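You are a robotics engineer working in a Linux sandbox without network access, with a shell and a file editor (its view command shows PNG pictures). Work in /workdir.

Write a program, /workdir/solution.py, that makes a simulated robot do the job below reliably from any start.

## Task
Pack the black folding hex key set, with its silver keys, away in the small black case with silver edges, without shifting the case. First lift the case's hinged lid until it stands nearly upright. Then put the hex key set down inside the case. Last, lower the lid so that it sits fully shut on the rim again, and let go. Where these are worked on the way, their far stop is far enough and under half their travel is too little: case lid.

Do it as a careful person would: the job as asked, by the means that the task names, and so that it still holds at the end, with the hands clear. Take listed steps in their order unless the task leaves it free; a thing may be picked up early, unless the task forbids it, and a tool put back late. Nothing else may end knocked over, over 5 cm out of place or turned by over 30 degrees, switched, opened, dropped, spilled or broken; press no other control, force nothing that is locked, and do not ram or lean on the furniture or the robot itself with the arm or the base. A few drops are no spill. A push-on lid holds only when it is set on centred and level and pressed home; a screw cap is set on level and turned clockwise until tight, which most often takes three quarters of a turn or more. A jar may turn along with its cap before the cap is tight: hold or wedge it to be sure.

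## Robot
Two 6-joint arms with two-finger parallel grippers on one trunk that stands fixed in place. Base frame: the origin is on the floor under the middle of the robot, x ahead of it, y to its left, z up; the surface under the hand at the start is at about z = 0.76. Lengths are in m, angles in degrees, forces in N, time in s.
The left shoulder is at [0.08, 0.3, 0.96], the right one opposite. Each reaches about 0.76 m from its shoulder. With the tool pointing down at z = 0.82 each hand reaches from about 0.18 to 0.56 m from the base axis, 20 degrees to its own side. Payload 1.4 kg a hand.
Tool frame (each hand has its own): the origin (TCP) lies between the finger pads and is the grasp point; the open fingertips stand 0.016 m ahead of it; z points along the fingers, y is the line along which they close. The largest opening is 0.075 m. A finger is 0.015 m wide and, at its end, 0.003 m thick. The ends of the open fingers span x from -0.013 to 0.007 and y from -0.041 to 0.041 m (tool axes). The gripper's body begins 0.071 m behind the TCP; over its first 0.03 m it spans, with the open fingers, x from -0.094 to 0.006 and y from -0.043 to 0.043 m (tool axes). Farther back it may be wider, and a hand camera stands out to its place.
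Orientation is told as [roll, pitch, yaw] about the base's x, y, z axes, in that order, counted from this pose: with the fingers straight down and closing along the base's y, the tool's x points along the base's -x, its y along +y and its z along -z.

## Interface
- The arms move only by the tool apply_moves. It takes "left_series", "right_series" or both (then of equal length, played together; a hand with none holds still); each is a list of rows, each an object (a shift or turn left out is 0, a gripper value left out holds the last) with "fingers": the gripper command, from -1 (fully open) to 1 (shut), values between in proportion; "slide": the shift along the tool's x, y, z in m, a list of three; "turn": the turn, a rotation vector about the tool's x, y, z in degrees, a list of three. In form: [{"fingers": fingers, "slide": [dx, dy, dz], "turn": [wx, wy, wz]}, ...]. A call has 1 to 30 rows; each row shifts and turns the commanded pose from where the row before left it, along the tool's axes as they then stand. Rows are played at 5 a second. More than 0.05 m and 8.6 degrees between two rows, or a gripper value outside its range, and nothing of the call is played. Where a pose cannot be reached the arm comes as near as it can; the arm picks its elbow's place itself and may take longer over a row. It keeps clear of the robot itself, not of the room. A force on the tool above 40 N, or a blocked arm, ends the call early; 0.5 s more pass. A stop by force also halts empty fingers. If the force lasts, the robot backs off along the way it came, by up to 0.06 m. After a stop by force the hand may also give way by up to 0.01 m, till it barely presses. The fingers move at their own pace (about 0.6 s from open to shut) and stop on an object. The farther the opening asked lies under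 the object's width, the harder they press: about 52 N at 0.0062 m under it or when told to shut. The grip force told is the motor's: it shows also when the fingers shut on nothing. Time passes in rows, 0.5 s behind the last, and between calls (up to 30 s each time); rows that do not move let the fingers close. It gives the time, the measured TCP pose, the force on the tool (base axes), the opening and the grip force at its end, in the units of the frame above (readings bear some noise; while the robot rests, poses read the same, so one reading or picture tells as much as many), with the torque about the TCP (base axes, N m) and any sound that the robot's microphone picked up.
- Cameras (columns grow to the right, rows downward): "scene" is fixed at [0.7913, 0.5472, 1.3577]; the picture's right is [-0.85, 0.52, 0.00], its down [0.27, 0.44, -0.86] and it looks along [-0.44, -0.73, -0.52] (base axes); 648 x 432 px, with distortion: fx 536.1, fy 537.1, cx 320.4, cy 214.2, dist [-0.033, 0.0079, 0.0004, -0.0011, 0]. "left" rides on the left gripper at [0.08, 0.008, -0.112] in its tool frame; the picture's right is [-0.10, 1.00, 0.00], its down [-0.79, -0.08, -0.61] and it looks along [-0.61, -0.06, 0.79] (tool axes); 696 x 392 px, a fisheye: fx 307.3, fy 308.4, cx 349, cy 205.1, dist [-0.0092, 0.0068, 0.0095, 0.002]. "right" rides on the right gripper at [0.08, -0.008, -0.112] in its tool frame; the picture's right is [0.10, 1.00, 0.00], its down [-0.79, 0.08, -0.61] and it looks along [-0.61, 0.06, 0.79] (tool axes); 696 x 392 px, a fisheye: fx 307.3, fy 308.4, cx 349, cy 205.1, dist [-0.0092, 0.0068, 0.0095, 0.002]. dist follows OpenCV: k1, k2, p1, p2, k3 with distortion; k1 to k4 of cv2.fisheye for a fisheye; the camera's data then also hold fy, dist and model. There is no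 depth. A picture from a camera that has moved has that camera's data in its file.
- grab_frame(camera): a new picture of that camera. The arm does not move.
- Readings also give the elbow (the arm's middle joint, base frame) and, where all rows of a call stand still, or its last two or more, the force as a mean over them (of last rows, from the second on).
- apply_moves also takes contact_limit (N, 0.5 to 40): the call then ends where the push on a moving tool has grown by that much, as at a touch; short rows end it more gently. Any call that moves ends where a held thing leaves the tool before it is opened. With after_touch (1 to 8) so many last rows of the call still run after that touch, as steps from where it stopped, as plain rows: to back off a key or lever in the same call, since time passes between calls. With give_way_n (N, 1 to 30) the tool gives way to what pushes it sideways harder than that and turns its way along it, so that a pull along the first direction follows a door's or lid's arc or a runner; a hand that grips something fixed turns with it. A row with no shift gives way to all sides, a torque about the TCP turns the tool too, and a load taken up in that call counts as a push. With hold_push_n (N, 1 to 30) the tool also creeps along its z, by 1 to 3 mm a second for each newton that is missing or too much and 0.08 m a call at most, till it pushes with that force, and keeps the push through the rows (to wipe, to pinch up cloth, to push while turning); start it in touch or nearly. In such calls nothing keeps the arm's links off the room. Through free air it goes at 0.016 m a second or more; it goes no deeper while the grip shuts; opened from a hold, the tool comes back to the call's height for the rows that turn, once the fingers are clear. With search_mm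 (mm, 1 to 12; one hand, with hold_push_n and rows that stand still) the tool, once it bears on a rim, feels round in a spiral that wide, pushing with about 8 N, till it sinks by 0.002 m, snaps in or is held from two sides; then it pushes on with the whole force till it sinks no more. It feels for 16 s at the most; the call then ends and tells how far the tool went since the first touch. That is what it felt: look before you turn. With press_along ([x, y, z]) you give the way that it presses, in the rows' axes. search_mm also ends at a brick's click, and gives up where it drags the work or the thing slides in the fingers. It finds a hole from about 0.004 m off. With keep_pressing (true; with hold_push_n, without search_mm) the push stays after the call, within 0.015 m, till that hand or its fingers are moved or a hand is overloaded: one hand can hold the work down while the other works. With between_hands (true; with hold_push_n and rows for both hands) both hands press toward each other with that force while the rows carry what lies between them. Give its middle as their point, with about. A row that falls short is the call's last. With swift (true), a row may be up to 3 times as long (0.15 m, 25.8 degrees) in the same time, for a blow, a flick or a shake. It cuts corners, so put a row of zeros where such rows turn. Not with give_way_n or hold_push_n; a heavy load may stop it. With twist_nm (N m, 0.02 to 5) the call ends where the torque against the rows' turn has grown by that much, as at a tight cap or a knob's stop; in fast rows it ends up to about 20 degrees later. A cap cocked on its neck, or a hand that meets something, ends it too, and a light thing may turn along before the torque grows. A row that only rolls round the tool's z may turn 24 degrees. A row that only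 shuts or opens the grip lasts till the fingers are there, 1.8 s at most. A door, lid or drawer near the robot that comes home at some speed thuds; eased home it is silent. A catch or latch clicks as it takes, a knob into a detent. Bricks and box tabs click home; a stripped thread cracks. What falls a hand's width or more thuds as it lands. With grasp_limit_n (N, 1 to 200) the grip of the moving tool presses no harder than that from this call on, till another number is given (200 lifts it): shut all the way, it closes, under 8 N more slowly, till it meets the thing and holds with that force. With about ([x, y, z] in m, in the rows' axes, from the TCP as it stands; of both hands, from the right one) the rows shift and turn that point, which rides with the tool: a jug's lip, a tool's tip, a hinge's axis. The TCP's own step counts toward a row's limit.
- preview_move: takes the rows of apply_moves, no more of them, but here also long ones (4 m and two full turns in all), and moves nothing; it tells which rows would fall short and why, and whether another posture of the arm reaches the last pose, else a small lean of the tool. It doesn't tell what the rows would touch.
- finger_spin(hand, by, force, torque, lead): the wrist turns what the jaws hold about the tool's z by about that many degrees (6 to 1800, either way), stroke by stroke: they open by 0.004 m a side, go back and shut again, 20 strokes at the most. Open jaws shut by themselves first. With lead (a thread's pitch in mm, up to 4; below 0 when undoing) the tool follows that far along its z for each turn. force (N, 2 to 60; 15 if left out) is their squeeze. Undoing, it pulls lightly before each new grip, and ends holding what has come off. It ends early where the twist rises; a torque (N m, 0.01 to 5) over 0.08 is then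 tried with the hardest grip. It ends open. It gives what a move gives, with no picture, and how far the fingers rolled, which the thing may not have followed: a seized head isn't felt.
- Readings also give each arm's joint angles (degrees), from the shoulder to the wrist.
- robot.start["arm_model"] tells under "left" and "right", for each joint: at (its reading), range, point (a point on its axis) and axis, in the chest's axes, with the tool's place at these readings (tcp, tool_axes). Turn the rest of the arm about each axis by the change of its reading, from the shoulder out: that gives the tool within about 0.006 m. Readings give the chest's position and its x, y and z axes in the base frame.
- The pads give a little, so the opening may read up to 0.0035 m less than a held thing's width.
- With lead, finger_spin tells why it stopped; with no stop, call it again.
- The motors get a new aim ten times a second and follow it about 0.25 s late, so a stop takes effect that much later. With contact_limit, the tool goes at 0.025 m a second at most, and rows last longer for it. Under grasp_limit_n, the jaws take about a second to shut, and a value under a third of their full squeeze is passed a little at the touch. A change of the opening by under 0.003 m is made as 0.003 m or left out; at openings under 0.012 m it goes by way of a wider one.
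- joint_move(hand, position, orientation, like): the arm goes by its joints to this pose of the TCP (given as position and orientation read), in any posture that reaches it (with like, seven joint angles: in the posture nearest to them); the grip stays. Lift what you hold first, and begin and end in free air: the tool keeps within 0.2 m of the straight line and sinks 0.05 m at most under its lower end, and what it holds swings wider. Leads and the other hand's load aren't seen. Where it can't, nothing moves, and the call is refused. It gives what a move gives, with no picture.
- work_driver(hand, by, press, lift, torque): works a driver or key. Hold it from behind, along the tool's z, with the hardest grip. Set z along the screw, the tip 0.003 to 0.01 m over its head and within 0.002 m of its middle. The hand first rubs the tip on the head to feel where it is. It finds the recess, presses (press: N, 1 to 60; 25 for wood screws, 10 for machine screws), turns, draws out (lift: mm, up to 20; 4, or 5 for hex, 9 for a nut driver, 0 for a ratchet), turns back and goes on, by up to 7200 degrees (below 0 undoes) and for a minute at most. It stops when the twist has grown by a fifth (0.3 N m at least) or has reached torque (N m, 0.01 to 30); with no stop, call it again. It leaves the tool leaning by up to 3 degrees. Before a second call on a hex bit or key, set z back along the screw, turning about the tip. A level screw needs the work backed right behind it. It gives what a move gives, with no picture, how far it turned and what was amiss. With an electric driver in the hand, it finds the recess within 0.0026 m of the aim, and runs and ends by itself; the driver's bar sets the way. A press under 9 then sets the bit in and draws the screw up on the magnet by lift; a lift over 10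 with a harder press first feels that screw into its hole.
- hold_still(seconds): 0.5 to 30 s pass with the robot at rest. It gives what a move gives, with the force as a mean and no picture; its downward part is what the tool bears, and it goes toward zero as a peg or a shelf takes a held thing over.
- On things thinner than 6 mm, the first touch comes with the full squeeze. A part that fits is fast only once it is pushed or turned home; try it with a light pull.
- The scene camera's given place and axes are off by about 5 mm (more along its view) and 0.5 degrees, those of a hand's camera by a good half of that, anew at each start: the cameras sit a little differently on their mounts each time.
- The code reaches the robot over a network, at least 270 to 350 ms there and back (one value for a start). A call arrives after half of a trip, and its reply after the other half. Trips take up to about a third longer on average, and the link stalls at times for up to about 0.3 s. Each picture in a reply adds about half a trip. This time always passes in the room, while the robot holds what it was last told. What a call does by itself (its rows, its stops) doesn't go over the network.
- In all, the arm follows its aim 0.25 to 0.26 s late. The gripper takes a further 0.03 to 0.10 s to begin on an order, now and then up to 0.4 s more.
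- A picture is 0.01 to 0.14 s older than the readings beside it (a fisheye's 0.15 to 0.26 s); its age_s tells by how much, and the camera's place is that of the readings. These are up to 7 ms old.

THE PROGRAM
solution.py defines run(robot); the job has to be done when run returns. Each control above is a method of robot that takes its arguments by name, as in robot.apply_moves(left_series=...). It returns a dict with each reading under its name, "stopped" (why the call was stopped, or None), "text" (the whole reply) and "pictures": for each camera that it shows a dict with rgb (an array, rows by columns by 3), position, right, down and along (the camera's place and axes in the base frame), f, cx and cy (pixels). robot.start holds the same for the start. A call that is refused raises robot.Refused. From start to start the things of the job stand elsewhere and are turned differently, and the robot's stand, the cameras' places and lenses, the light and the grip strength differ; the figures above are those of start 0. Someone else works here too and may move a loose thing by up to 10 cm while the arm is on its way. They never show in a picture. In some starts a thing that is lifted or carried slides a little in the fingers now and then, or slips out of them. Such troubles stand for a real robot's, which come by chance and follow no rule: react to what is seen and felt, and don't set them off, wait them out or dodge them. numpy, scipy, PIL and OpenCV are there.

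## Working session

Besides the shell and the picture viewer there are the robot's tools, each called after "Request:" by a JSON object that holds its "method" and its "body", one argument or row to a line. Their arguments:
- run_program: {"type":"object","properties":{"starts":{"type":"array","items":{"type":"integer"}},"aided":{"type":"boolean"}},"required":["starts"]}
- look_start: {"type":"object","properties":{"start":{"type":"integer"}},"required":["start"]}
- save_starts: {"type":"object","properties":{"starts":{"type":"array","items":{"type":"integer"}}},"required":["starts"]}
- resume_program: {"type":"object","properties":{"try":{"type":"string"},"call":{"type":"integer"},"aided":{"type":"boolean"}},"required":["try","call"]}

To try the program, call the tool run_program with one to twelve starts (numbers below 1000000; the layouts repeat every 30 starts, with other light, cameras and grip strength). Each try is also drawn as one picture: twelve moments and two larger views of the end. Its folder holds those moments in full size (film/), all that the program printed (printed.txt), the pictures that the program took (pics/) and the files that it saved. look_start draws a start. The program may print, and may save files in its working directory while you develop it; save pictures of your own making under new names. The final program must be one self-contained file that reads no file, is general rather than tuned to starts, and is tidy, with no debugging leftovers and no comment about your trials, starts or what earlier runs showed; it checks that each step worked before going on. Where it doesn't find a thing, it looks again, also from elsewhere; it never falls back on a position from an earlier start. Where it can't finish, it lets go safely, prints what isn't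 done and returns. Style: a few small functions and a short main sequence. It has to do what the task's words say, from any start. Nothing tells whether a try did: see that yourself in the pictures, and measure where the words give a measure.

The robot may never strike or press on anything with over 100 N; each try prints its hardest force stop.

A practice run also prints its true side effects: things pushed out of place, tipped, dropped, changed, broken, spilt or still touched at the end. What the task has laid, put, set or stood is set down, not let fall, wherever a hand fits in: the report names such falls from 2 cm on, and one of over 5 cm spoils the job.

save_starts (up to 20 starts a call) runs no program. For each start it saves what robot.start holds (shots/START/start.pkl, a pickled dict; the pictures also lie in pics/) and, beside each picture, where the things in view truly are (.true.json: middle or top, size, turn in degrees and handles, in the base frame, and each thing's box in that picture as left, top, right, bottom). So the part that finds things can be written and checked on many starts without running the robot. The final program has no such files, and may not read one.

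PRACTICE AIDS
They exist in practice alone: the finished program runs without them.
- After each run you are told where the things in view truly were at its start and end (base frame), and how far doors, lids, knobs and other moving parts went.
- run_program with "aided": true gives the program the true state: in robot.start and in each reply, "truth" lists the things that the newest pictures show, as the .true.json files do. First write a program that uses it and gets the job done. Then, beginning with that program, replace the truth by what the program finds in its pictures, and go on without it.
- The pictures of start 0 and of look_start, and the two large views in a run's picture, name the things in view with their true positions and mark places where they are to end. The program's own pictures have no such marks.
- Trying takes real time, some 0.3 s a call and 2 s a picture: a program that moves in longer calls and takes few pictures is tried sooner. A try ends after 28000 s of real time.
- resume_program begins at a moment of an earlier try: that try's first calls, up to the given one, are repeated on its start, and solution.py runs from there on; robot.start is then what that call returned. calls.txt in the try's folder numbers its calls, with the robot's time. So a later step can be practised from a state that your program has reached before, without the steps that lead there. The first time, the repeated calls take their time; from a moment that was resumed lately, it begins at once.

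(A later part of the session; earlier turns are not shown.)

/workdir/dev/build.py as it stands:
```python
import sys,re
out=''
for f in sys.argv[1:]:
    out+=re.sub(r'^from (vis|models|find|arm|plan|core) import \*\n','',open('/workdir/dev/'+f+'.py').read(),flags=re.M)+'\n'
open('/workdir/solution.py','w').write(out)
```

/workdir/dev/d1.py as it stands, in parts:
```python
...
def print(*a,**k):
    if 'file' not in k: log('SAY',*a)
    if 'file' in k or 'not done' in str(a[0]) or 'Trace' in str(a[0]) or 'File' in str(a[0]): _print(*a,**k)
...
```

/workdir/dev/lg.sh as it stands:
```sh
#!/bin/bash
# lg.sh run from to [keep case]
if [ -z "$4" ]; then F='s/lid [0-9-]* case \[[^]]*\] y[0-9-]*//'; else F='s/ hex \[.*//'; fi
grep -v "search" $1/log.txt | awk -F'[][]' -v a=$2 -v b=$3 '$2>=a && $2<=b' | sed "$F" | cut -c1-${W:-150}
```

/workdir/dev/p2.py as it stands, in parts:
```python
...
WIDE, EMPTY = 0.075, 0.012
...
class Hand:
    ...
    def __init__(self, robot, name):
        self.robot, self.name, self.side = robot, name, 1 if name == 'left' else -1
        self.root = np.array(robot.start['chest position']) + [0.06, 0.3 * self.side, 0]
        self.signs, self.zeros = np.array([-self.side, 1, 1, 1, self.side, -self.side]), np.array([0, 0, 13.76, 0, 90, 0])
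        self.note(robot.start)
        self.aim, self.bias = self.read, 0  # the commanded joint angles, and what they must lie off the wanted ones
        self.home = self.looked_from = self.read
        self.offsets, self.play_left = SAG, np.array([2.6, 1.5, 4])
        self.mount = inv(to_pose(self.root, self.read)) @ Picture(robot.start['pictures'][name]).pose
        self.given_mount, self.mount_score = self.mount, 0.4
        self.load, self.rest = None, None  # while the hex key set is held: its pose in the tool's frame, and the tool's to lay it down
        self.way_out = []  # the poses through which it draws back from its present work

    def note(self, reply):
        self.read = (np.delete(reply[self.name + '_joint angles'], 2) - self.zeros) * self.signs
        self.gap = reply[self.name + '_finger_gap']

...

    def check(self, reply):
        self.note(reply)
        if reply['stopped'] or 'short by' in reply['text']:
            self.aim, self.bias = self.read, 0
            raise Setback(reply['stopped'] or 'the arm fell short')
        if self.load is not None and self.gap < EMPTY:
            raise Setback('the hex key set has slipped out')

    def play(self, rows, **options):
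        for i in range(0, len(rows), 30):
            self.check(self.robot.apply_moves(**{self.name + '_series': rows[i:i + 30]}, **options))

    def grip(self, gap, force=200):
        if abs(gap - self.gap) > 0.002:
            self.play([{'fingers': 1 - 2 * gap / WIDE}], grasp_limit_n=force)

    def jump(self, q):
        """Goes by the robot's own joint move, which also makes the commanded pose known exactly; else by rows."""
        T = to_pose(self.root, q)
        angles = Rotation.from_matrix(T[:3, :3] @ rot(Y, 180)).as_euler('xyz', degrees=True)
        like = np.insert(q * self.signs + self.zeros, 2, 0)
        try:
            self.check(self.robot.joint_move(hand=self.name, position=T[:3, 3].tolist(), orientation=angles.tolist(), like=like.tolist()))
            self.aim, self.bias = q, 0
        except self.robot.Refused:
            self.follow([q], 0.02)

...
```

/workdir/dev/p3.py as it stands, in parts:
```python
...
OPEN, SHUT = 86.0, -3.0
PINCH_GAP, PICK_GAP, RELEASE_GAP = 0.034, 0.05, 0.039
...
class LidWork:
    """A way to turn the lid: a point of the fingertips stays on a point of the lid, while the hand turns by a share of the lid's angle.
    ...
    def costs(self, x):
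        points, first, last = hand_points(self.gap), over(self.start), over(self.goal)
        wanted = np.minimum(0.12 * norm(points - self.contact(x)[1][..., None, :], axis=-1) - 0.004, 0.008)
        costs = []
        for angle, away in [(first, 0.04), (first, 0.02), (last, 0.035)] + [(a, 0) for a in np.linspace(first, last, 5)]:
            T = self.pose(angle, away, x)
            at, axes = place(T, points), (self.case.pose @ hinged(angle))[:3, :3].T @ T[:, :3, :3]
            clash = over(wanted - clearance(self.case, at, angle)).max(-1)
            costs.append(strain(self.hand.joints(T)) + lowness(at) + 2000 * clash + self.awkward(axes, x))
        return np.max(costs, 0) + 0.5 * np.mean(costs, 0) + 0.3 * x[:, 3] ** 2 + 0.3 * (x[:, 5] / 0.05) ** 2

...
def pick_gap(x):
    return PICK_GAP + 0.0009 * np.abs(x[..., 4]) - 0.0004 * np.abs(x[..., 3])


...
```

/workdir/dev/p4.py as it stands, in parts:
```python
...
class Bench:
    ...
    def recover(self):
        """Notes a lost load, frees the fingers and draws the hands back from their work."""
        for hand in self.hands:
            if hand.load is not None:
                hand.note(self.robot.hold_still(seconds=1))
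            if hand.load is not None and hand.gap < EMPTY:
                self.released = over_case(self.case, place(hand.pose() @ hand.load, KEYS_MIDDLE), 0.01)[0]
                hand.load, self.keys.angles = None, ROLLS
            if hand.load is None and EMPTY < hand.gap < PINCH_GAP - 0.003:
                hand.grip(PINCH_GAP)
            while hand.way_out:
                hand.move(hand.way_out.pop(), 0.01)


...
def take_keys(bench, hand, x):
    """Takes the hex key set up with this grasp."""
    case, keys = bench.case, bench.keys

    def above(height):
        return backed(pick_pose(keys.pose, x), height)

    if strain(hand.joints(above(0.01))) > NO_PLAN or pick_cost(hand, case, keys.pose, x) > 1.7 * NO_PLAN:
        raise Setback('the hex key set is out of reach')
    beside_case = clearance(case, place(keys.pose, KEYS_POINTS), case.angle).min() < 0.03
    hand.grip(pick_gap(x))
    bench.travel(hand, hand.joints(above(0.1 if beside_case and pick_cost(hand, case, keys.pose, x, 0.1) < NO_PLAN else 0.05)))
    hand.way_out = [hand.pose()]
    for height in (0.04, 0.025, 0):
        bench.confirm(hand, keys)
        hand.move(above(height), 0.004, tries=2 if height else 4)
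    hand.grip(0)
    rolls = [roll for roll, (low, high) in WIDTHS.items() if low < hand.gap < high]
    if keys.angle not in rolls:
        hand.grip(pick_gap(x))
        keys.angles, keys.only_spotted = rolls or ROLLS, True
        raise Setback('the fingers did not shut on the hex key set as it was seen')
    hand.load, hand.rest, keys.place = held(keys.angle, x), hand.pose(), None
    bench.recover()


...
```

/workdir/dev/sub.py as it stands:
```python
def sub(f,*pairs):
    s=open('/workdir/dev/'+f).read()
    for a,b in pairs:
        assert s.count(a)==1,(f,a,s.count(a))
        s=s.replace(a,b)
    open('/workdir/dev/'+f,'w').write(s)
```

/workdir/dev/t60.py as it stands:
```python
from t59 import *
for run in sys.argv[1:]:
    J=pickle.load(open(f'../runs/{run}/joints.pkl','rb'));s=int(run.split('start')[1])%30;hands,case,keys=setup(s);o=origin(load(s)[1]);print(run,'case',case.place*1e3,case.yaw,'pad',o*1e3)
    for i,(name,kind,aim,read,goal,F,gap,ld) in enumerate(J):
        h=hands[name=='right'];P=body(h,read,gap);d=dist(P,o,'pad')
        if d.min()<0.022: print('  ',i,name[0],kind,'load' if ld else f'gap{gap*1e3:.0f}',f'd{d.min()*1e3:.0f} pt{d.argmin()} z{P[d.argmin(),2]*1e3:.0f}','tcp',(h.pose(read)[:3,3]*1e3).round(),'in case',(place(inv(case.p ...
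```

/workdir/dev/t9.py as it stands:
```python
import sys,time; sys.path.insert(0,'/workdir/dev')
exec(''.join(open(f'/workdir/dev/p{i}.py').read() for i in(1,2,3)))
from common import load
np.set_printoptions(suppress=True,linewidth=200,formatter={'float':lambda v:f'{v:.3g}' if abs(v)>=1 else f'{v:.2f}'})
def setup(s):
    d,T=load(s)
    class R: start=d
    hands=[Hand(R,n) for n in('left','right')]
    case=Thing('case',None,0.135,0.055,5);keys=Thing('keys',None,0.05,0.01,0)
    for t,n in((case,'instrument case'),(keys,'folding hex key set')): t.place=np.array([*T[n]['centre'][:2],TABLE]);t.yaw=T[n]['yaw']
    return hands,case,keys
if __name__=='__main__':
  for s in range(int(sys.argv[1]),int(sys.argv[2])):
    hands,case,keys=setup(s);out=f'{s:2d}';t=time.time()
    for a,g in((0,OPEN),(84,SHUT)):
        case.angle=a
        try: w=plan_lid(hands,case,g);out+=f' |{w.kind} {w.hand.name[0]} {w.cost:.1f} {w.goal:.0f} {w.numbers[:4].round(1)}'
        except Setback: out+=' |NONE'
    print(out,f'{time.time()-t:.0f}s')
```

View /workdir/viz/a.png

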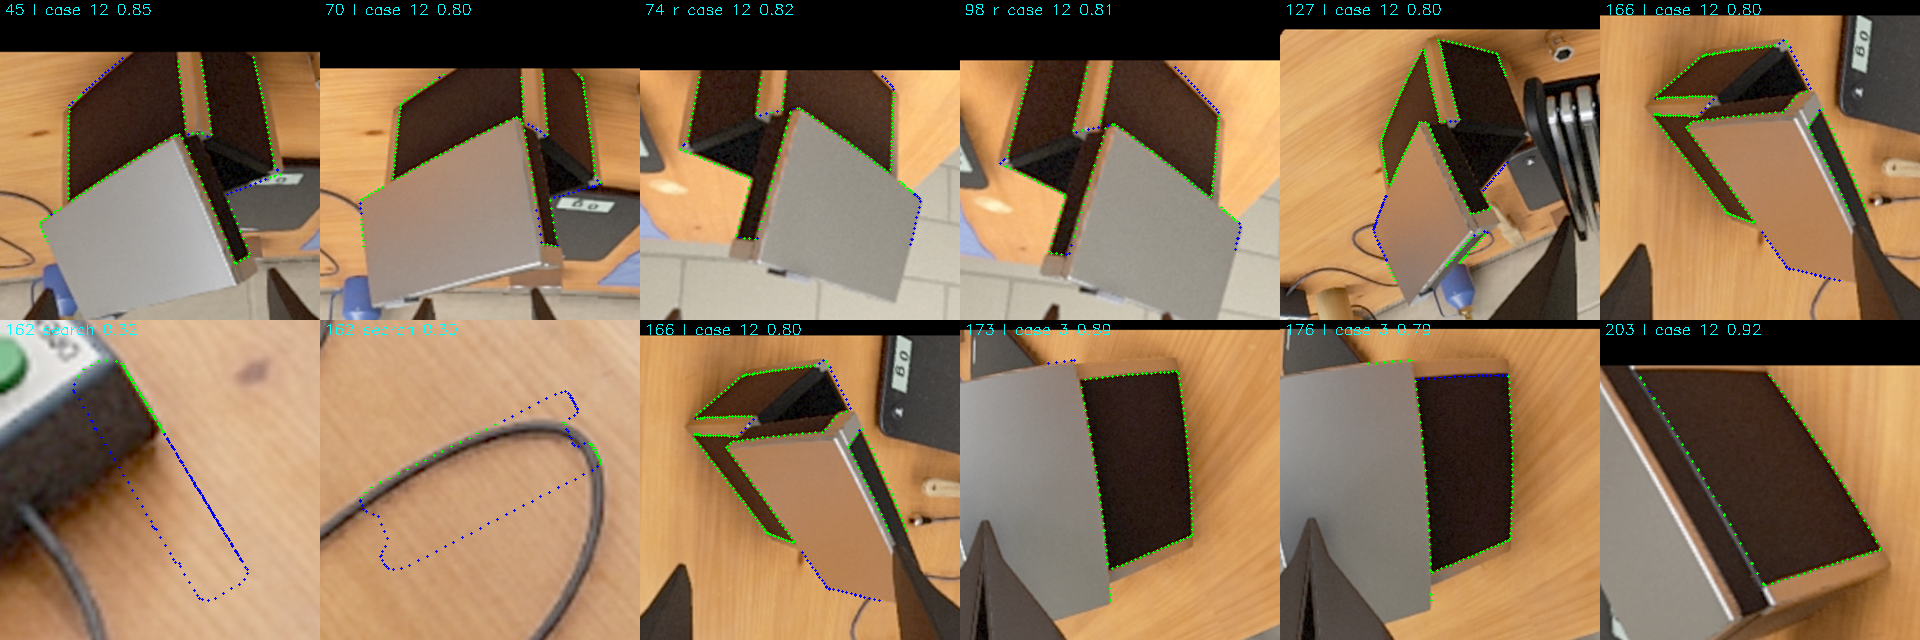

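```bash
cd /workdir/dev; export OMP_NUM_THREADS=1 OPENBLAS_NUM_THREADS=1
python3 - <<'E'
from sub import sub
sub('p2.py',('''    def check(self, reply):
        self.note(reply)
        if reply['stopped'] or 'short by' in reply['text']:''','''    def check(self, reply, moved=False):
        self.note(reply)
        if reply['stopped'] or moved and 'short by' in reply['text']:'''),
('''    def play(self, rows, **options):
        for i in range(0, len(rows), 30):
            self.check(self.robot.apply_moves(**{self.name + '_series': rows[i:i + 30]}, **options))

    def grip(self, gap, force=200):
        if abs(gap - self.gap) > 0.002:
''','''    def play(self, rows, **options):
        for i in range(0, len(rows), 30):
            self.check(self.robot.apply_moves(**{self.name + '_series': rows[i:i + 30]}, **options), 'slide' in rows[0])

    def grip(self, gap, force=200):
        if abs(gap - self.gap) > 0.002:
            self.shut = gap == 0
'''),
("like=like.tolist()))","like=like.tolist()), True)"),
("        self.load, self.rest = None, None","        self.shut = False  # whether the fingers have been told to shut\n        self.load, self.rest = None, None"))
sub('p4.py',("if hand.load is not None and hand.gap < EMPTY:","if hand.load is not None and (hand.gap < EMPTY or not hand.shut):"),
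('''            if hand.load is None and EMPTY < hand.gap < PINCH_GAP - 0.003:
                hand.grip(PINCH_GAP)''','''            if hand.load is None and hand.shut and hand.gap > EMPTY:
                hand.grip(min(hand.gap + 0.014, WIDE))'''),
('''        hand.grip(pick_gap(x))
        keys.angles, keys.only_spotted''','''        keys.angles, keys.only_spotted'''))
E
python3 t60.py 035_start189; grep -n "Hand.check" *.py | head
```

```text
035_start189 case [611 -161 760] 67.0 pad [537 -368]
   79 r f load d14 pt124 z840 tcp [615 -160 859] in case [2 -4 99] [5 55 45 37 44 -49]
   80 r f load d9 pt124 z835 tcp [615 -161 855] in case [1 -3 95] [5 56 45 37 45 -49]
t46.py:8:Hand.check=lambda s,r:None
```

```bash
cd /workdir/dev; export OMP_NUM_THREADS=1 OPENBLAS_NUM_THREADS=1
sed -i 's/Hand.check=lambda s,r:None/Hand.check=lambda s,r,*a:None/' t46.py
python3 - <<'E'
from sub import sub
sub('p4.py',('''        keys.angles, keys.only_spotted''','''        hand.grip(pick_gap(x))
        keys.angles, keys.only_spotted'''))
sub('p3.py',("0.3 * x[:, 3] ** 2 + 0.3","own + 0.3"),("        return np.max(costs, 0) +","        own = 2 * (1 - x[:, 3]) ** 2 if self.kind == 'draw' and self.start > 20 else 0.3 * x[:, 3] ** 2\n        return np.max(costs, 0) +"))
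E
cat > t66.py <<'E'
from t9 import *
for s in map(int,sys.argv[1:]):
    hands,case,keys=setup(s)
    for a in (0,60,76):
        case.angle=a;o=[]
        for h in hands:
          for k in ('draw','lift'):
            if a==0 and k=='lift': continue
            w=LidWork(k,h,case,a,OPEN);o.append(f'{h.name[0]} {k} {w.cost:.1f} {w.numbers[[0,1,3]].round(1)}'.ljust(38))
        print(s,a,*o)
E
python3 t66.py 8 23 25 20
```

```text
8 0 l draw 8.0 [-6.8 -83.5 -0.00]          r draw 18.8 [8 -85.6 -0.10]           
8 60 l draw 4.3 [-1.7 -71.1 0.50]           l lift 20.6 [-36.8 23.9 0.30]          r draw 4.6 [2.3 -73.9 0.40]            r lift 20.7 [31.6 20.5 0.20]          
8 76 l draw 3.5 [-0.20 -70.7 1]             l lift 16.4 [-52.5 14.6 0.70]          r draw 3.5 [0.10 -70.7 1]              r lift 19.2 [40.5 18 -0.20]           
23 0 l draw 5.6 [0.70 -70.9 0.10]           r draw 72.8 [8 -83.8 0.10]            
23 60 l draw 3.6 [-0.10 -61.1 0.70]          l lift 24.3 [59.2 2.9 0.50]            r draw 56.0 [8 -88 0.40]               r lift 7.0 [35.6 -4.4 -0.00]          
23 76 l draw 3.5 [0.10 -70.8 1]              l lift 19.5 [53.1 17.6 -0.10]          r draw 50.8 [8 -88 0.80]               r lift 3.1 [29.5 1.2 -0.00]           
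25 0 l draw 4.5 [-4.1 -63.4 0.20]           r draw 3.5 [3.6 -59.8 0.20]           
25 60 l draw 3.6 [-0.70 -58.5 0.80]          l lift 12.9 [-53.2 1.8 -0.10]          r draw 3.5 [0.20 -57 0.90]             r lift 11.5 [49.4 2.2 0.40]           
25 76 l draw 3.5 [-0.10 -70.8 1]             l lift 16.3 [-51.6 32 -0.30]           r draw 3.5 [0.00 -70.6 1]              r lift 9.1 [62.3 3.8 0.70]            
20 0 l draw 2.5 [0.30 -56.5 0.30]           r draw 57.6 [8 -83.8 0.10]            
20 60 l draw 3.4 [0.20 -54.9 1]              l lift 20.1 [54.6 26.3 -0.10]          r draw 42.2 [8 -88 0.20]               r lift 5.8 [36.7 3.3 -0.10]           
20 76 l draw 3.5 [0.00 -70.7 1]              l lift 23.0 [58 16.9 0.60]             r draw 36.1 [8 -88 0.70]               r lift 1.9 [34.9 2.6 -0.10]           
```

```bash
cd /workdir; echo "STEPS=STEPS[:2]" > dev/d2.py; python3 dev/build.py p1 p2 p3 p4 d1 d2
```

```text
(no output)
```

Request:
{"method": "run_program", "body": {
  "starts": [188,218,248,173,205],
  "aided": true
}}

```text
start 188: the program ran to its end; ended at 159 s after 72 calls; force stops 0; side effects: none; picture: runs/036_start188/film.png
truly, at the start (base frame, m): case lid middle [0.728, 0.059, 0.861], turned to -0.0 degrees (shut 0.0, open 88.0); folding hex key set middle [0.554, -0.016, 0.77], turned 95.0 degrees; instrument case middle [0.728, 0.059, 0.805], turned 93.0 degrees; cycle key middle [0.482, -0.392, 0.82], slid to -0.0 (shut 0.0, open 0.003); close key middle [0.506, -0.368, 0.82], slid to -0.0 (shut 0.0, open 0.003); mode switch middle [0.455, -0.421, 0.823], slid to 0.0 (shut 0.0, open 0.016); open key middle [0.529, -0.345, 0.82], slid to -0.0 (shut 0.0, open 0.003); printed wedge middle [0.312, -0.24, 0.764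], turned -135.0 degrees; claw driver middle [0.502, -0.403, 0.788], turned -135.0 degrees; driver power switch middle [0.485, -0.451, 0.823], slid to 0.0 (shut 0.0, open 0.016); steel base plate middle [0.354, -0.527, 0.766], turned -135.0 degrees; wooden test cylinder middle [0.654, -0.449, 0.815], turned -135.0 degrees; thin hex key middle [0.549, -0.005, 0.782], turned to 13.0 degrees (shut 0.0, open 180.0); thick hex key middle [0.555, -0.008, 0.781], turned to 9.0 degrees (shut 0.0, open 180.0); thinnest hex key middle [0.544, -0.002, 0.782], turned to 17.0 degrees (shut 0.0, open 180.0); thickest hex key middle [0.561, -0.011, 0.779], turned to 3.8 degrees (shut 0.0, open 180.0)
truly, at the end (base frame, m): case lid middle [0.672, 0.061, 0.888], turned to 86.1 degrees (shut 0.0, open 88.0); folding hex key set middle [0.554, -0.016, 0.77], turned 95.0 degrees; instrument case middle [0.719, 0.062, 0.805], turned 90.0 degrees; printed wedge middle [0.312, -0.24, 0.764], turned -135.0 degrees; mode switch middle [0.455, -0.421, 0.823], slid to 0.0 (shut 0.0, open 0.016); cycle key middle [0.482, -0.392, 0.82], slid to -0.0 (shut 0.0, open 0.003); close key middle [0.506, -0.368, 0.82], slid to -0.0 (shut 0.0, open 0.003); driver power switch middle [0.485, -0.451, 0.823], slid to 0.0 (shut 0.0, open 0.016); open key middle [0.529, -0.345, 0.82], slid to -0.0 (shut 0.0, open 0.003); claw driver middle [0.502, -0.403, 0.788], turned -135.0 degrees; steel base plate middle [0.354, -0.527, 0.766], turned -135.0 degrees
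truly, parts that move: case lid turns from 0 (shut) to 88 (open) degrees: -0 at the start, -0 to 86.1 on the way, 86.1 at the end; cycle key slides from 0 (shut) to 3 (open) mm: -0 at the start, -0 to -0 on the way, -0 at the end; close key slides from 0 (shut) to 3 (open) mm: -0 at the start, -0 to -0 on the way, -0 at the end; mode switch slides from 0 (shut) to 16 (open) mm: 0 at the start, 0 to 0 on the way, 0 at the end; open key slides from 0 (shut) to 3 (open) mm: -0 at the start, -0 to -0 on the way, -0 at the end; driver power switch slides from 0 (shut) to 16 (open) mm: 0 at the start, 0 to 0 on the way, 0 at the end; thin hex key turns from 0 (shut) to 180 (open) degrees: 13 at the start, 13 to 13 on the way, 13 at the end; thick hex key turns from 0 (shut) to 180 (open) degrees: 9 at the start, 9 to 9 on the way, 9 at the end

start 218: the program ran to its end; ended at 153 s after 72 calls; force stops 0; side effects: none; picture: runs/036_start218/film.png
truly, at the start (base frame, m): case lid middle [0.728, 0.059, 0.861], turned to -0.0 degrees (shut 0.0, open 88.0); folding hex key set middle [0.554, -0.016, 0.77], turned 95.0 degrees; instrument case middle [0.728, 0.059, 0.805], turned 93.0 degrees; cycle key middle [0.482, -0.392, 0.82], slid to -0.0 (shut 0.0, open 0.003); close key middle [0.506, -0.368, 0.82], slid to -0.0 (shut 0.0, open 0.003); mode switch middle [0.455, -0.421, 0.823], slid to 0.0 (shut 0.0, open 0.016); open key middle [0.529, -0.345, 0.82], slid to -0.0 (shut 0.0, open 0.003); printed wedge middle [0.312, -0.24, 0.764], turned -135.0 degrees; claw driver middle [0.502, -0.403, 0.788], turned -135.0 degrees; driver power switch middle [0.485, -0.451, 0.823], slid to 0.0 (shut 0.0, open 0.016); steel base plate middle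 [0.354, -0.527, 0.766], turned -135.0 degrees; wooden test cylinder middle [0.654, -0.449, 0.815], turned -135.0 degrees; thin hex key middle [0.549, -0.005, 0.782], turned to 13.0 degrees (shut 0.0, open 180.0); thick hex key middle [0.555, -0.008, 0.781], turned to 9.0 degrees (shut 0.0, open 180.0); thinnest hex key middle [0.544, -0.002, 0.782], turned to 17.0 degrees (shut 0.0, open 180.0); thickest hex key middle [0.561, -0.011, 0.779], turned to 3.8 degrees (shut 0.0, open 180.0)
truly, at the end (base frame, m): case lid middle [0.674, 0.062, 0.888], turned to 85.1 degrees (shut 0.0, open 88.0); folding hex key set middle [0.554, -0.016, 0.77], turned 95.0 degrees; instrument case middle [0.719, 0.063, 0.805], turned 90.0 degrees; printed wedge middle [0.312, -0.24, 0.764], turned -135.0 degrees; mode switch middle [0.455, -0.421, 0.823], slid to 0.0 (shut 0.0, open 0.016); cycle key middle [0.482, -0.392, 0.82], slid to -0.0 (shut 0.0, open 0.003); close key middle [0.506, -0.368, 0.82], slid to -0.0 (shut 0.0, open 0.003); driver power switch middle [0.485, -0.451, 0.823], slid to 0.0 (shut 0.0, open 0.016); open key middle [0.529, -0.345, 0.82], slid to -0.0 (shut 0.0, open 0.003); claw driver middle [0.502, -0.403, 0.788], turned -135.0 degrees; steel base plate middle [0.354, -0.527, 0.766], turned -135.0 degrees
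truly, parts that move: case lid turns from 0 (shut) to 88 (open) degrees: -0 at the start, -0 to 85.1 on the way, 85.1 at the end; cycle key slides from 0 (shut) to 3 (open) mm: -0 at the start, -0 to -0 on the way, -0 at the end; close key slides from 0 (shut) to 3 (open) mm: -0 at the start, -0 to -0 on the way, -0 at the end; mode switch slides from 0 (shut) to 16 (open) mm: 0 at the start, 0 to 0 on the way, 0 at the end; open key slides from 0 (shut) to 3 (open) mm: -0 at the start, -0 to -0 on the way, -0 at the end; driver power switch slides from 0 (shut) to 16 (open) mm: 0 at the start, 0 to 0 on the way, 0 at the end; thin hex key turns from 0 (shut) to 180 (open) degrees: 13 at the start, 13 to 13 on the way, 13 at the end; thick hex key turns from 0 (shut) to 180 (open) degrees: 9 at the start, 9 to 9 on the way, 9 at the end

start 248: the program ran to its end; ended at 154 s after 71 calls; force stops 0; side effects: none; picture: runs/036_start248/film.png
truly, at the start (base frame, m): case lid middle [0.728, 0.059, 0.861], turned to -0.0 degrees (shut 0.0, open 88.0); folding hex key set middle [0.554, -0.016, 0.77], turned 95.0 degrees; instrument case middle [0.728, 0.059, 0.805], turned 93.0 degrees; cycle key middle [0.482, -0.392, 0.82], slid to -0.0 (shut 0.0, open 0.003); close key middle [0.506, -0.368, 0.82], slid to -0.0 (shut 0.0, open 0.003); mode switch middle [0.455, -0.421, 0.823], slid to 0.0 (shut 0.0, open 0.016); printed wedge middle [0.312, -0.24, 0.764], turned -135.0 degrees; open key middle [0.529, -0.345, 0.82], slid to -0.0 (shut 0.0, open 0.003); claw driver middle [0.502, -0.403, 0.788], turned -135.0 degrees; driver power switch middle [0.485, -0.451, 0.823], slid to 0.0 (shut 0.0, open 0.016); steel base plate middle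 [0.354, -0.527, 0.766], turned -135.0 degrees; wooden test cylinder middle [0.654, -0.449, 0.815], turned -135.0 degrees; thin hex key middle [0.549, -0.005, 0.782], turned to 13.0 degrees (shut 0.0, open 180.0); thick hex key middle [0.555, -0.008, 0.781], turned to 9.0 degrees (shut 0.0, open 180.0); thinnest hex key middle [0.544, -0.002, 0.782], turned to 17.0 degrees (shut 0.0, open 180.0); thickest hex key middle [0.561, -0.011, 0.779], turned to 3.8 degrees (shut 0.0, open 180.0)
truly, at the end (base frame, m): case lid middle [0.671, 0.062, 0.888], turned to 85.9 degrees (shut 0.0, open 88.0); folding hex key set middle [0.554, -0.016, 0.77], turned 95.0 degrees; instrument case middle [0.717, 0.062, 0.805], turned 89.0 degrees; printed wedge middle [0.312, -0.24, 0.764], turned -135.0 degrees; mode switch middle [0.455, -0.421, 0.823], slid to 0.0 (shut 0.0, open 0.016); cycle key middle [0.482, -0.392, 0.82], slid to -0.0 (shut 0.0, open 0.003); close key middle [0.506, -0.368, 0.82], slid to -0.0 (shut 0.0, open 0.003); driver power switch middle [0.485, -0.451, 0.823], slid to 0.0 (shut 0.0, open 0.016); open key middle [0.529, -0.345, 0.82], slid to -0.0 (shut 0.0, open 0.003); claw driver middle [0.502, -0.403, 0.788], turned -135.0 degrees; steel base plate middle [0.354, -0.527, 0.766], turned -135.0 degrees
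truly, parts that move: case lid turns from 0 (shut) to 88 (open) degrees: -0 at the start, -0 to 85.9 on the way, 85.9 at the end; cycle key slides from 0 (shut) to 3 (open) mm: -0 at the start, -0 to -0 on the way, -0 at the end; close key slides from 0 (shut) to 3 (open) mm: -0 at the start, -0 to -0 on the way, -0 at the end; mode switch slides from 0 (shut) to 16 (open) mm: 0 at the start, 0 to 0 on the way, 0 at the end; open key slides from 0 (shut) to 3 (open) mm: -0 at the start, -0 to -0 on the way, -0 at the end; driver power switch slides from 0 (shut) to 16 (open) mm: 0 at the start, 0 to 0 on the way, 0 at the end; thin hex key turns from 0 (shut) to 180 (open) degrees: 13 at the start, 13 to 13 on the way, 13 at the end; thick hex key turns from 0 (shut) to 180 (open) degrees: 9 at the start, 9 to 9 on the way, 9 at the end

start 173: the program ran to its end; ended at 133 s after 65 calls; force stops 0; side effects: none; picture: runs/036_start173/film.png
truly, at the start (base frame, m): case lid middle [0.73, 0.079, 0.861], turned to -0.0 degrees (shut 0.0, open 88.0); folding hex key set middle [0.653, 0.165, 0.77], turned 42.0 degrees; instrument case middle [0.73, 0.079, 0.805], turned 60.0 degrees; mode switch middle [0.455, -0.351, 0.823], slid to 0.0 (shut 0.0, open 0.016); cycle key middle [0.482, -0.321, 0.82], slid to -0.0 (shut 0.0, open 0.003); close key middle [0.506, -0.298, 0.82], slid to -0.0 (shut 0.0, open 0.003); claw driver middle [0.502, -0.332, 0.788], turned -135.0 degrees; open key middle [0.529, -0.274, 0.82], slid to -0.0 (shut 0.0, open 0.003); printed wedge middle [0.312, -0.169, 0.764], turned -135.0 degrees; steel base plate middle [0.354, -0.456, 0.766], turned -135.0 degrees; wooden test cylinder middle [0.654, -0.378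, 0.815], turned -135.0 degrees; thinnest hex key middle [0.658, 0.181, 0.782], turned to 17.0 degrees (shut 0.0, open 180.0); thin hex key middle [0.658, 0.176, 0.782], turned to 13.0 degrees (shut 0.0, open 180.0); thick hex key middle [0.659, 0.169, 0.781], turned to 9.0 degrees (shut 0.0, open 180.0); thickest hex key middle [0.66, 0.162, 0.779], turned to 3.8 degrees (shut 0.0, open 180.0); flat mailer middle [0.439, -0.612, 0.781], turned -107.0 degrees
truly, at the end (base frame, m): case lid middle [0.684, 0.104, 0.888], turned to 88.0 degrees (shut 0.0, open 88.0); folding hex key set middle [0.653, 0.165, 0.77], turned 42.0 degrees; instrument case middle [0.724, 0.078, 0.805], turned 56.0 degrees; mode switch middle [0.455, -0.351, 0.823], slid to 0.0 (shut 0.0, open 0.016); cycle key middle [0.482, -0.321, 0.82], slid to -0.0 (shut 0.0, open 0.003); driver power switch middle [0.485, -0.38, 0.823], slid to 0.0 (shut 0.0, open 0.016); close key middle [0.506, -0.298, 0.82], slid to -0.0 (shut 0.0, open 0.003); open key middle [0.529, -0.274, 0.82], slid to -0.0 (shut 0.0, open 0.003); steel base plate middle [0.354, -0.456, 0.766], turned -135.0 degrees; claw driver middle [0.502, -0.332, 0.788], turned -135.0 degrees; plain carton middle [0.413, -0.694, 1.02], turned -107.0 degrees
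truly, parts that move: case lid turns from 0 (shut) to 88 (open) degrees: -0 at the start, -0 to 88 on the way, 88 at the end; mode switch slides from 0 (shut) to 16 (open) mm: 0 at the start, 0 to 0 on the way, 0 at the end; cycle key slides from 0 (shut) to 3 (open) mm: -0 at the start, -0 to -0 on the way, -0 at the end; close key slides from 0 (shut) to 3 (open) mm: -0 at the start, -0 to -0 on the way, -0 at the end; open key slides from 0 (shut) to 3 (open) mm: -0 at the start, -0 to -0 on the way, -0 at the end; thinnest hex key turns from 0 (shut) to 180 (open) degrees: 17 at the start, 17 to 17 on the way, 17 at the end; thin hex key turns from 0 (shut) to 180 (open) degrees: 13 at the start, 13 to 13 on the way, 13 at the end; thick hex key turns from 0 (shut) to 180 (open) degrees: 9 at the start, 9 to 9 on the way, 9 at the end

start 205: the program ran to its end; ended at 150 s after 68 calls; force stops 0; side effects: none; picture: runs/036_start205/film.png
truly, at the start (base frame, m): case lid middle [0.65, 0.025, 0.861], turned to -0.0 degrees (shut 0.0, open 88.0); folding hex key set middle [0.503, -0.042, 0.77], turned -147.0 degrees; instrument case middle [0.65, 0.025, 0.805], turned 89.0 degrees; mode switch middle [0.526, -0.351, 0.823], slid to 0.0 (shut 0.0, open 0.016); cycle key middle [0.553, -0.321, 0.82], slid to -0.0 (shut 0.0, open 0.003); printed wedge middle [0.383, -0.169, 0.764], turned -135.0 degrees; driver power switch middle [0.556, -0.38, 0.823], slid to 0.0 (shut 0.0, open 0.016); close key middle [0.576, -0.298, 0.82], slid to -0.0 (shut 0.0, open 0.003); steel base plate middle [0.425, -0.456, 0.766], turned -135.0 degrees; claw driver middle [0.573, -0.332, 0.788], turned -135.0 degrees; open key middle [0.6,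 -0.274, 0.82], slid to -0.0 (shut 0.0, open 0.003); thinnest hex key middle [0.495, -0.057, 0.782], turned to 17.0 degrees (shut 0.0, open 180.0); thin hex key middle [0.496, -0.052, 0.782], turned to 13.0 degrees (shut 0.0, open 180.0); thick hex key middle [0.496, -0.045, 0.781], turned to 9.0 degrees (shut 0.0, open 180.0); thickest hex key middle [0.496, -0.038, 0.779], turned to 3.8 degrees (shut 0.0, open 180.0); wooden test cylinder middle [0.725, -0.378, 0.815], turned -135.0 degrees
truly, at the end (base frame, m): case lid middle [0.599, 0.022, 0.888], turned to 87.6 degrees (shut 0.0, open 88.0); folding hex key set middle [0.503, -0.042, 0.77], turned -147.0 degrees; instrument case middle [0.646, 0.021, 0.805], turned 89.0 degrees; mode switch middle [0.526, -0.351, 0.823], slid to 0.0 (shut 0.0, open 0.016); printed wedge middle [0.383, -0.169, 0.764], turned -135.0 degrees; cycle key middle [0.553, -0.321, 0.82], slid to -0.0 (shut 0.0, open 0.003); steel base plate middle [0.425, -0.456, 0.766], turned -135.0 degrees; driver power switch middle [0.556, -0.38, 0.823], slid to 0.0 (shut 0.0, open 0.016); close key middle [0.576, -0.298, 0.82], slid to -0.0 (shut 0.0, open 0.003); claw driver middle [0.573, -0.332, 0.788], turned -135.0 degrees; open key middle [0.6, -0.274, 0.82], slid to -0.0 (shut 0.0, open 0.003); thinnest hex key middle [0.495, -0.057, 0.782], turned to 17.0 degrees (shut 0.0, open 180.0); thin hex key middle [0.496, -0.052, 0.782], turned to 13.0 degrees (shut 0.0, open 180.0); thick hex key middle [0.496, -0.045, 0.781], turned to 9.0 degrees (shut 0.0, open 180.0); thickest hex key middle [0.496, -0.038, 0.779], turned to 3.8 degrees (shut 0.0, open 180.0); plain carton middle [0.484, -0.694, 1.02], turned -107.0 degrees
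truly, parts that move: case lid turns from 0 (shut) to 88 (open) degrees: -0 at the start, -0 to 88 on the way, 87.6 at the end; mode switch slides from 0 (shut) to 16 (open) mm: 0 at the start, 0 to 0 on the way, 0 at the end; cycle key slides from 0 (shut) to 3 (open) mm: -0 at the start, -0 to -0 on the way, -0 at the end; driver power switch slides from 0 (shut) to 16 (open) mm: 0 at the start, 0 to 0 on the way, 0 at the end; close key slides from 0 (shut) to 3 (open) mm: -0 at the start, -0 to -0 on the way, -0 at the end; open key slides from 0 (shut) to 3 (open) mm: -0 at the start, -0 to -0 on the way, -0 at the end; thinnest hex key turns from 0 (shut) to 180 (open) degrees: 17 at the start, 17 to 17 on the way, 17 at the end; thin hex key turns from 0 (shut) to 180 (open) degrees: 13 at the start, 13 to 13 on the way, 13 at the end
```

```bash
cd /workdir; dev/lg.sh runs/036_start248 15 66 k | cut -c1-110; dev/lg.sh runs/036_start205 15 30 k | cut -c1-110
```

```text
[15] l case 3 q0.73 [2.9 1.0 -0.3 0.2 -0.3 -0.3 -0.1 0.0] a0.0 lid -0 case [0.0 0.0 0.0] y0
[16]   move [0.4 0.3 -0.6] 34.0 [-15.4 7.0 3.1] lid -0 case [0.0 0.0 0.0] y0
[18] l case 3 q0.59 [1.2 2.6 -0.9 -0.3 -0.1 0.6 -0.0 0.0] a0.0 lid -0 case [0.0 0.0 0.0] y0
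[19]   move [-0.5 -1.1 -1.2] 34.0 [-4.2 1.8 2.0] lid -0 case [0.0 0.0 0.0] y0
[20]   move [0.3 -0.7 5.3] 34.0 [-7.4 2.0 2.0] lid -0 case [0.0 0.0 0.0] y0
[21] l grip 0 {'force': 4.5} -> 0.02 lid -0 case [-1.0 0.1 0.0] y-1
[22]   move [-0.2 -1.1 -3.2] 20.0 [8.6 -4.8 -1.7] lid 0 case [1.2 3.9 0.0] y-1
[23]   move [-0.8 -0.0 -7.5] 20.0 [3.4 -1.7 -2.8] lid 1 case [2.3 5.9 0.0] y-2
[24]   move [-0.9 0.3 -7.6] 20.0 [5.2 -2.0 -2.8] lid 2 case [3.3 5.8 0.0] y-2
[25]   move [-0.8 0.6 -7.0] 20.0 [9.2 -3.5 -3.3] lid 3 case [3.3 5.8 0.0] y-2
[26]   move [-1.4 -0.4 -4.0] 20.0 [8.8 -4.9 -2.8] lid 7 case [3.3 5.8 0.0] y-2
[27]   move [-0.8 1.7 -5.1] 20.0 [13.7 -6.9 -3.9] lid 11 case [3.3 5.8 0.0] y-1
[28]   move [-0.9 0.9 -2.0] 20.0 [14.7 -7.1 -4.6] lid 15 case [3.3 5.8 0.0] y-1
[29]   move [0.5 -0.9 -2.3] 20.0 [13.9 -6.3 -3.6] lid 19 case [3.3 4.8 0.0] y-1
[30]   move [-0.2 0.5 -0.1] 20.0 [8.9 -3.9 -3.2] lid 26 case [3.3 4.8 0.0] y-1
[31]   move [-0.4 0.2 -0.5] 20.0 [8.6 -4.9 -3.8] lid 33 case [3.3 4.8 0.0] y-1
[32]   move [0.0 -0.4 -0.2] 20.0 [8.1 -3.4 -2.4] lid 39 case [3.3 4.8 0.0] y-1
[33]   move [0.5 -0.3 1.3] 19.8 [12.2 -5.4 -3.5] lid 45 case [3.3 4.8 0.0] y-1
[34]   move [0.2 -0.1 2.4] 19.8 [8.5 -4.5 -3.1] lid 51 case [3.3 4.8 0.0] y-1
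[35]   move [-0.7 -0.4 2.8] 19.8 [10.7 -5.0 -3.3] lid 57 case [3.3 4.8 0.0] y-1
[36]   move [-0.3 -0.5 2.1] 19.8 [7.4 -2.8 -1.6] lid 63 case [3.3 5.8 0.0] y-2
[37] STOP stopped in row 6 (left hand): the held thing left the tool; the commanded pose is now the measured o
[37] SAY opening the lid: stopped in row 6 (left hand): the held thing left the tool; the commanded pose is no
[38]   move [-1.2 -0.0 -2.6] 0.0 [-4.7 2.7 -2.9] lid 68 case [4.4 6.8 0.0] y-2
[38] plan draw left 3.8 86.0 [-0.9 -69.5 0.0 0.8 1.0 9.0]
[39] l grip 0.075 {} -> 0.075 lid 68 case [4.4 6.8 0.0] y-2
[42] l travel [-7.0 46.0 42.0 37.0 -31.0 27.0] [0.2 -1.1 0.4 -0.3 0.5 0.0] 
[44] l case 12 q0.82 [-9.4 0.4 -2.8 -1.4 -0.1 0.5 -0.3 13.8] a68.8 lid 68 case [4.4 6.8 0.0] y-2
[45] l grip 0.034 {} -> 0.034 lid 68 case [4.4 6.8 0.0] y-2
[48] l travel [-28.0 63.0 20.0 20.0 24.0 -13.0] [-0.1 -1.0 1.0 0.2 -0.4 0.2] 
[49]   move [-0.5 -0.3 1.4] 34.0 [7.4 -4.8 0.5] lid 68 case [4.4 6.8 0.0] y-2
[51] l case 3 out of view lid 68 case [4.4 6.8 0.0] y-2
[52]   move [-0.4 -0.7 0.1] 34.0 [7.4 -4.1 0.5] lid 68 case [4.4 6.8 0.0] y-2
[54] l case 3 out of view lid 68 case [4.4 6.8 0.0] y-2
[56]   move [-0.1 -0.5 -2.7] 34.0 [-5.9 3.5 -2.4] lid 68 case [4.4 6.8 0.0] y-2
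[57]   move [0.9 -0.2 5.5] 34.0 [-1.4 0.6 -0.5] lid 68 case [4.4 6.8 0.0] y-2
[58] l grip 0 {'force': 4.5} -> 0.02 lid 67 case [3.4 6.8 0.0] y-2
[60]   move [1.5 -0.5 2.9] 20.0 [8.4 -4.2 -0.5] lid 70 case [3.5 8.8 0.0] y-4
[61]   move [1.6 -0.0 2.8] 19.8 [6.9 -3.5 -0.1] lid 74 case [3.5 9.8 0.0] y-4
[62]   move [0.2 -0.9 2.4] 20.0 [6.5 -2.2 0.8] lid 80 case [3.5 9.8 0.0] y-4
[63]   move [-0.8 -1.0 2.5] 20.0 [4.9 -1.7 0.6] lid 85 case [3.6 10.8 0.0] y-4
[64] l grip 0.034 {} -> 0.0338 lid 85 case [3.6 10.8 0.0] y-4
[65]   move [-1.7 1.8 -11.1] 33.8 [0.6 0.3 -3.0] lid 86 case [3.6 10.8 0.0] y-4
[15] r case 3 q0.90 [4.3 1.7 2.2 0.1 0.3 0.2 -0.0 0.0] a0.0 lid 1 case [-1.0 -0.0 0.0] y-1
[16]   move [-0.8 -0.4 -3.2] 33.8 [-3.0 -1.3 -1.8] lid 1 case [-1.0 -0.0 0.0] y-1
[18] r case 3 q0.77 [-0.2 0.6 0.8 0.1 0.1 -0.0 0.2 0.0] a0.0 lid 1 case [-1.0 -0.0 0.0] y-1
[19]   move [0.6 0.0 0.6] 33.8 [-3.4 -3.1 -0.6] lid 1 case [-1.0 -0.0 0.0] y-1
[20]   move [2.2 -0.1 2.6] 33.8 [8.9 5.3 -0.9] lid -0 case [-1.0 -0.0 0.0] y-1
[21] r grip 0 {'force': 4.5} -> 0.0199 lid 0 case [0.0 0.0 0.0] y0
[22]   move [-0.2 -0.9 -5.6] 19.9 [9.5 5.0 -2.1] lid 1 case [-0.0 1.0 0.0] y-1
[23]   move [-0.2 -1.1 -4.0] 19.9 [5.0 2.1 -2.4] lid 4 case [-1.0 1.0 0.0] y-1
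[24]   move [-0.5 -2.2 -3.2] 19.9 [5.7 2.5 -2.2] lid 8 case [-1.0 2.0 0.0] y-1
[25]   move [-1.1 -2.0 -1.4] 19.9 [11.6 7.1 -1.4] lid 13 case [-1.0 2.0 0.0] y-1
[26]   move [-1.9 -1.9 -3.0] 19.9 [12.5 6.5 -2.6] lid 18 case [-1.0 2.0 0.0] y-1
[27]   move [-0.7 -1.8 -2.2] 19.9 [7.9 3.2 -0.6] lid 23 case [-1.0 1.0 0.0] y-1
[28]   move [-0.2 -1.6 -3.1] 19.9 [7.2 2.7 -1.7] lid 28 case [-1.0 1.0 0.0] y0
[29]   move [-0.8 -0.4 -1.2] 19.9 [6.8 3.1 -1.4] lid 35 case [0.0 0.0 0.0] y0
[30]   move [-1.3 -0.3 -0.8] 19.8 [6.8 4.2 -2.1] lid 41 case [0.0 0.0 0.0] y0
```

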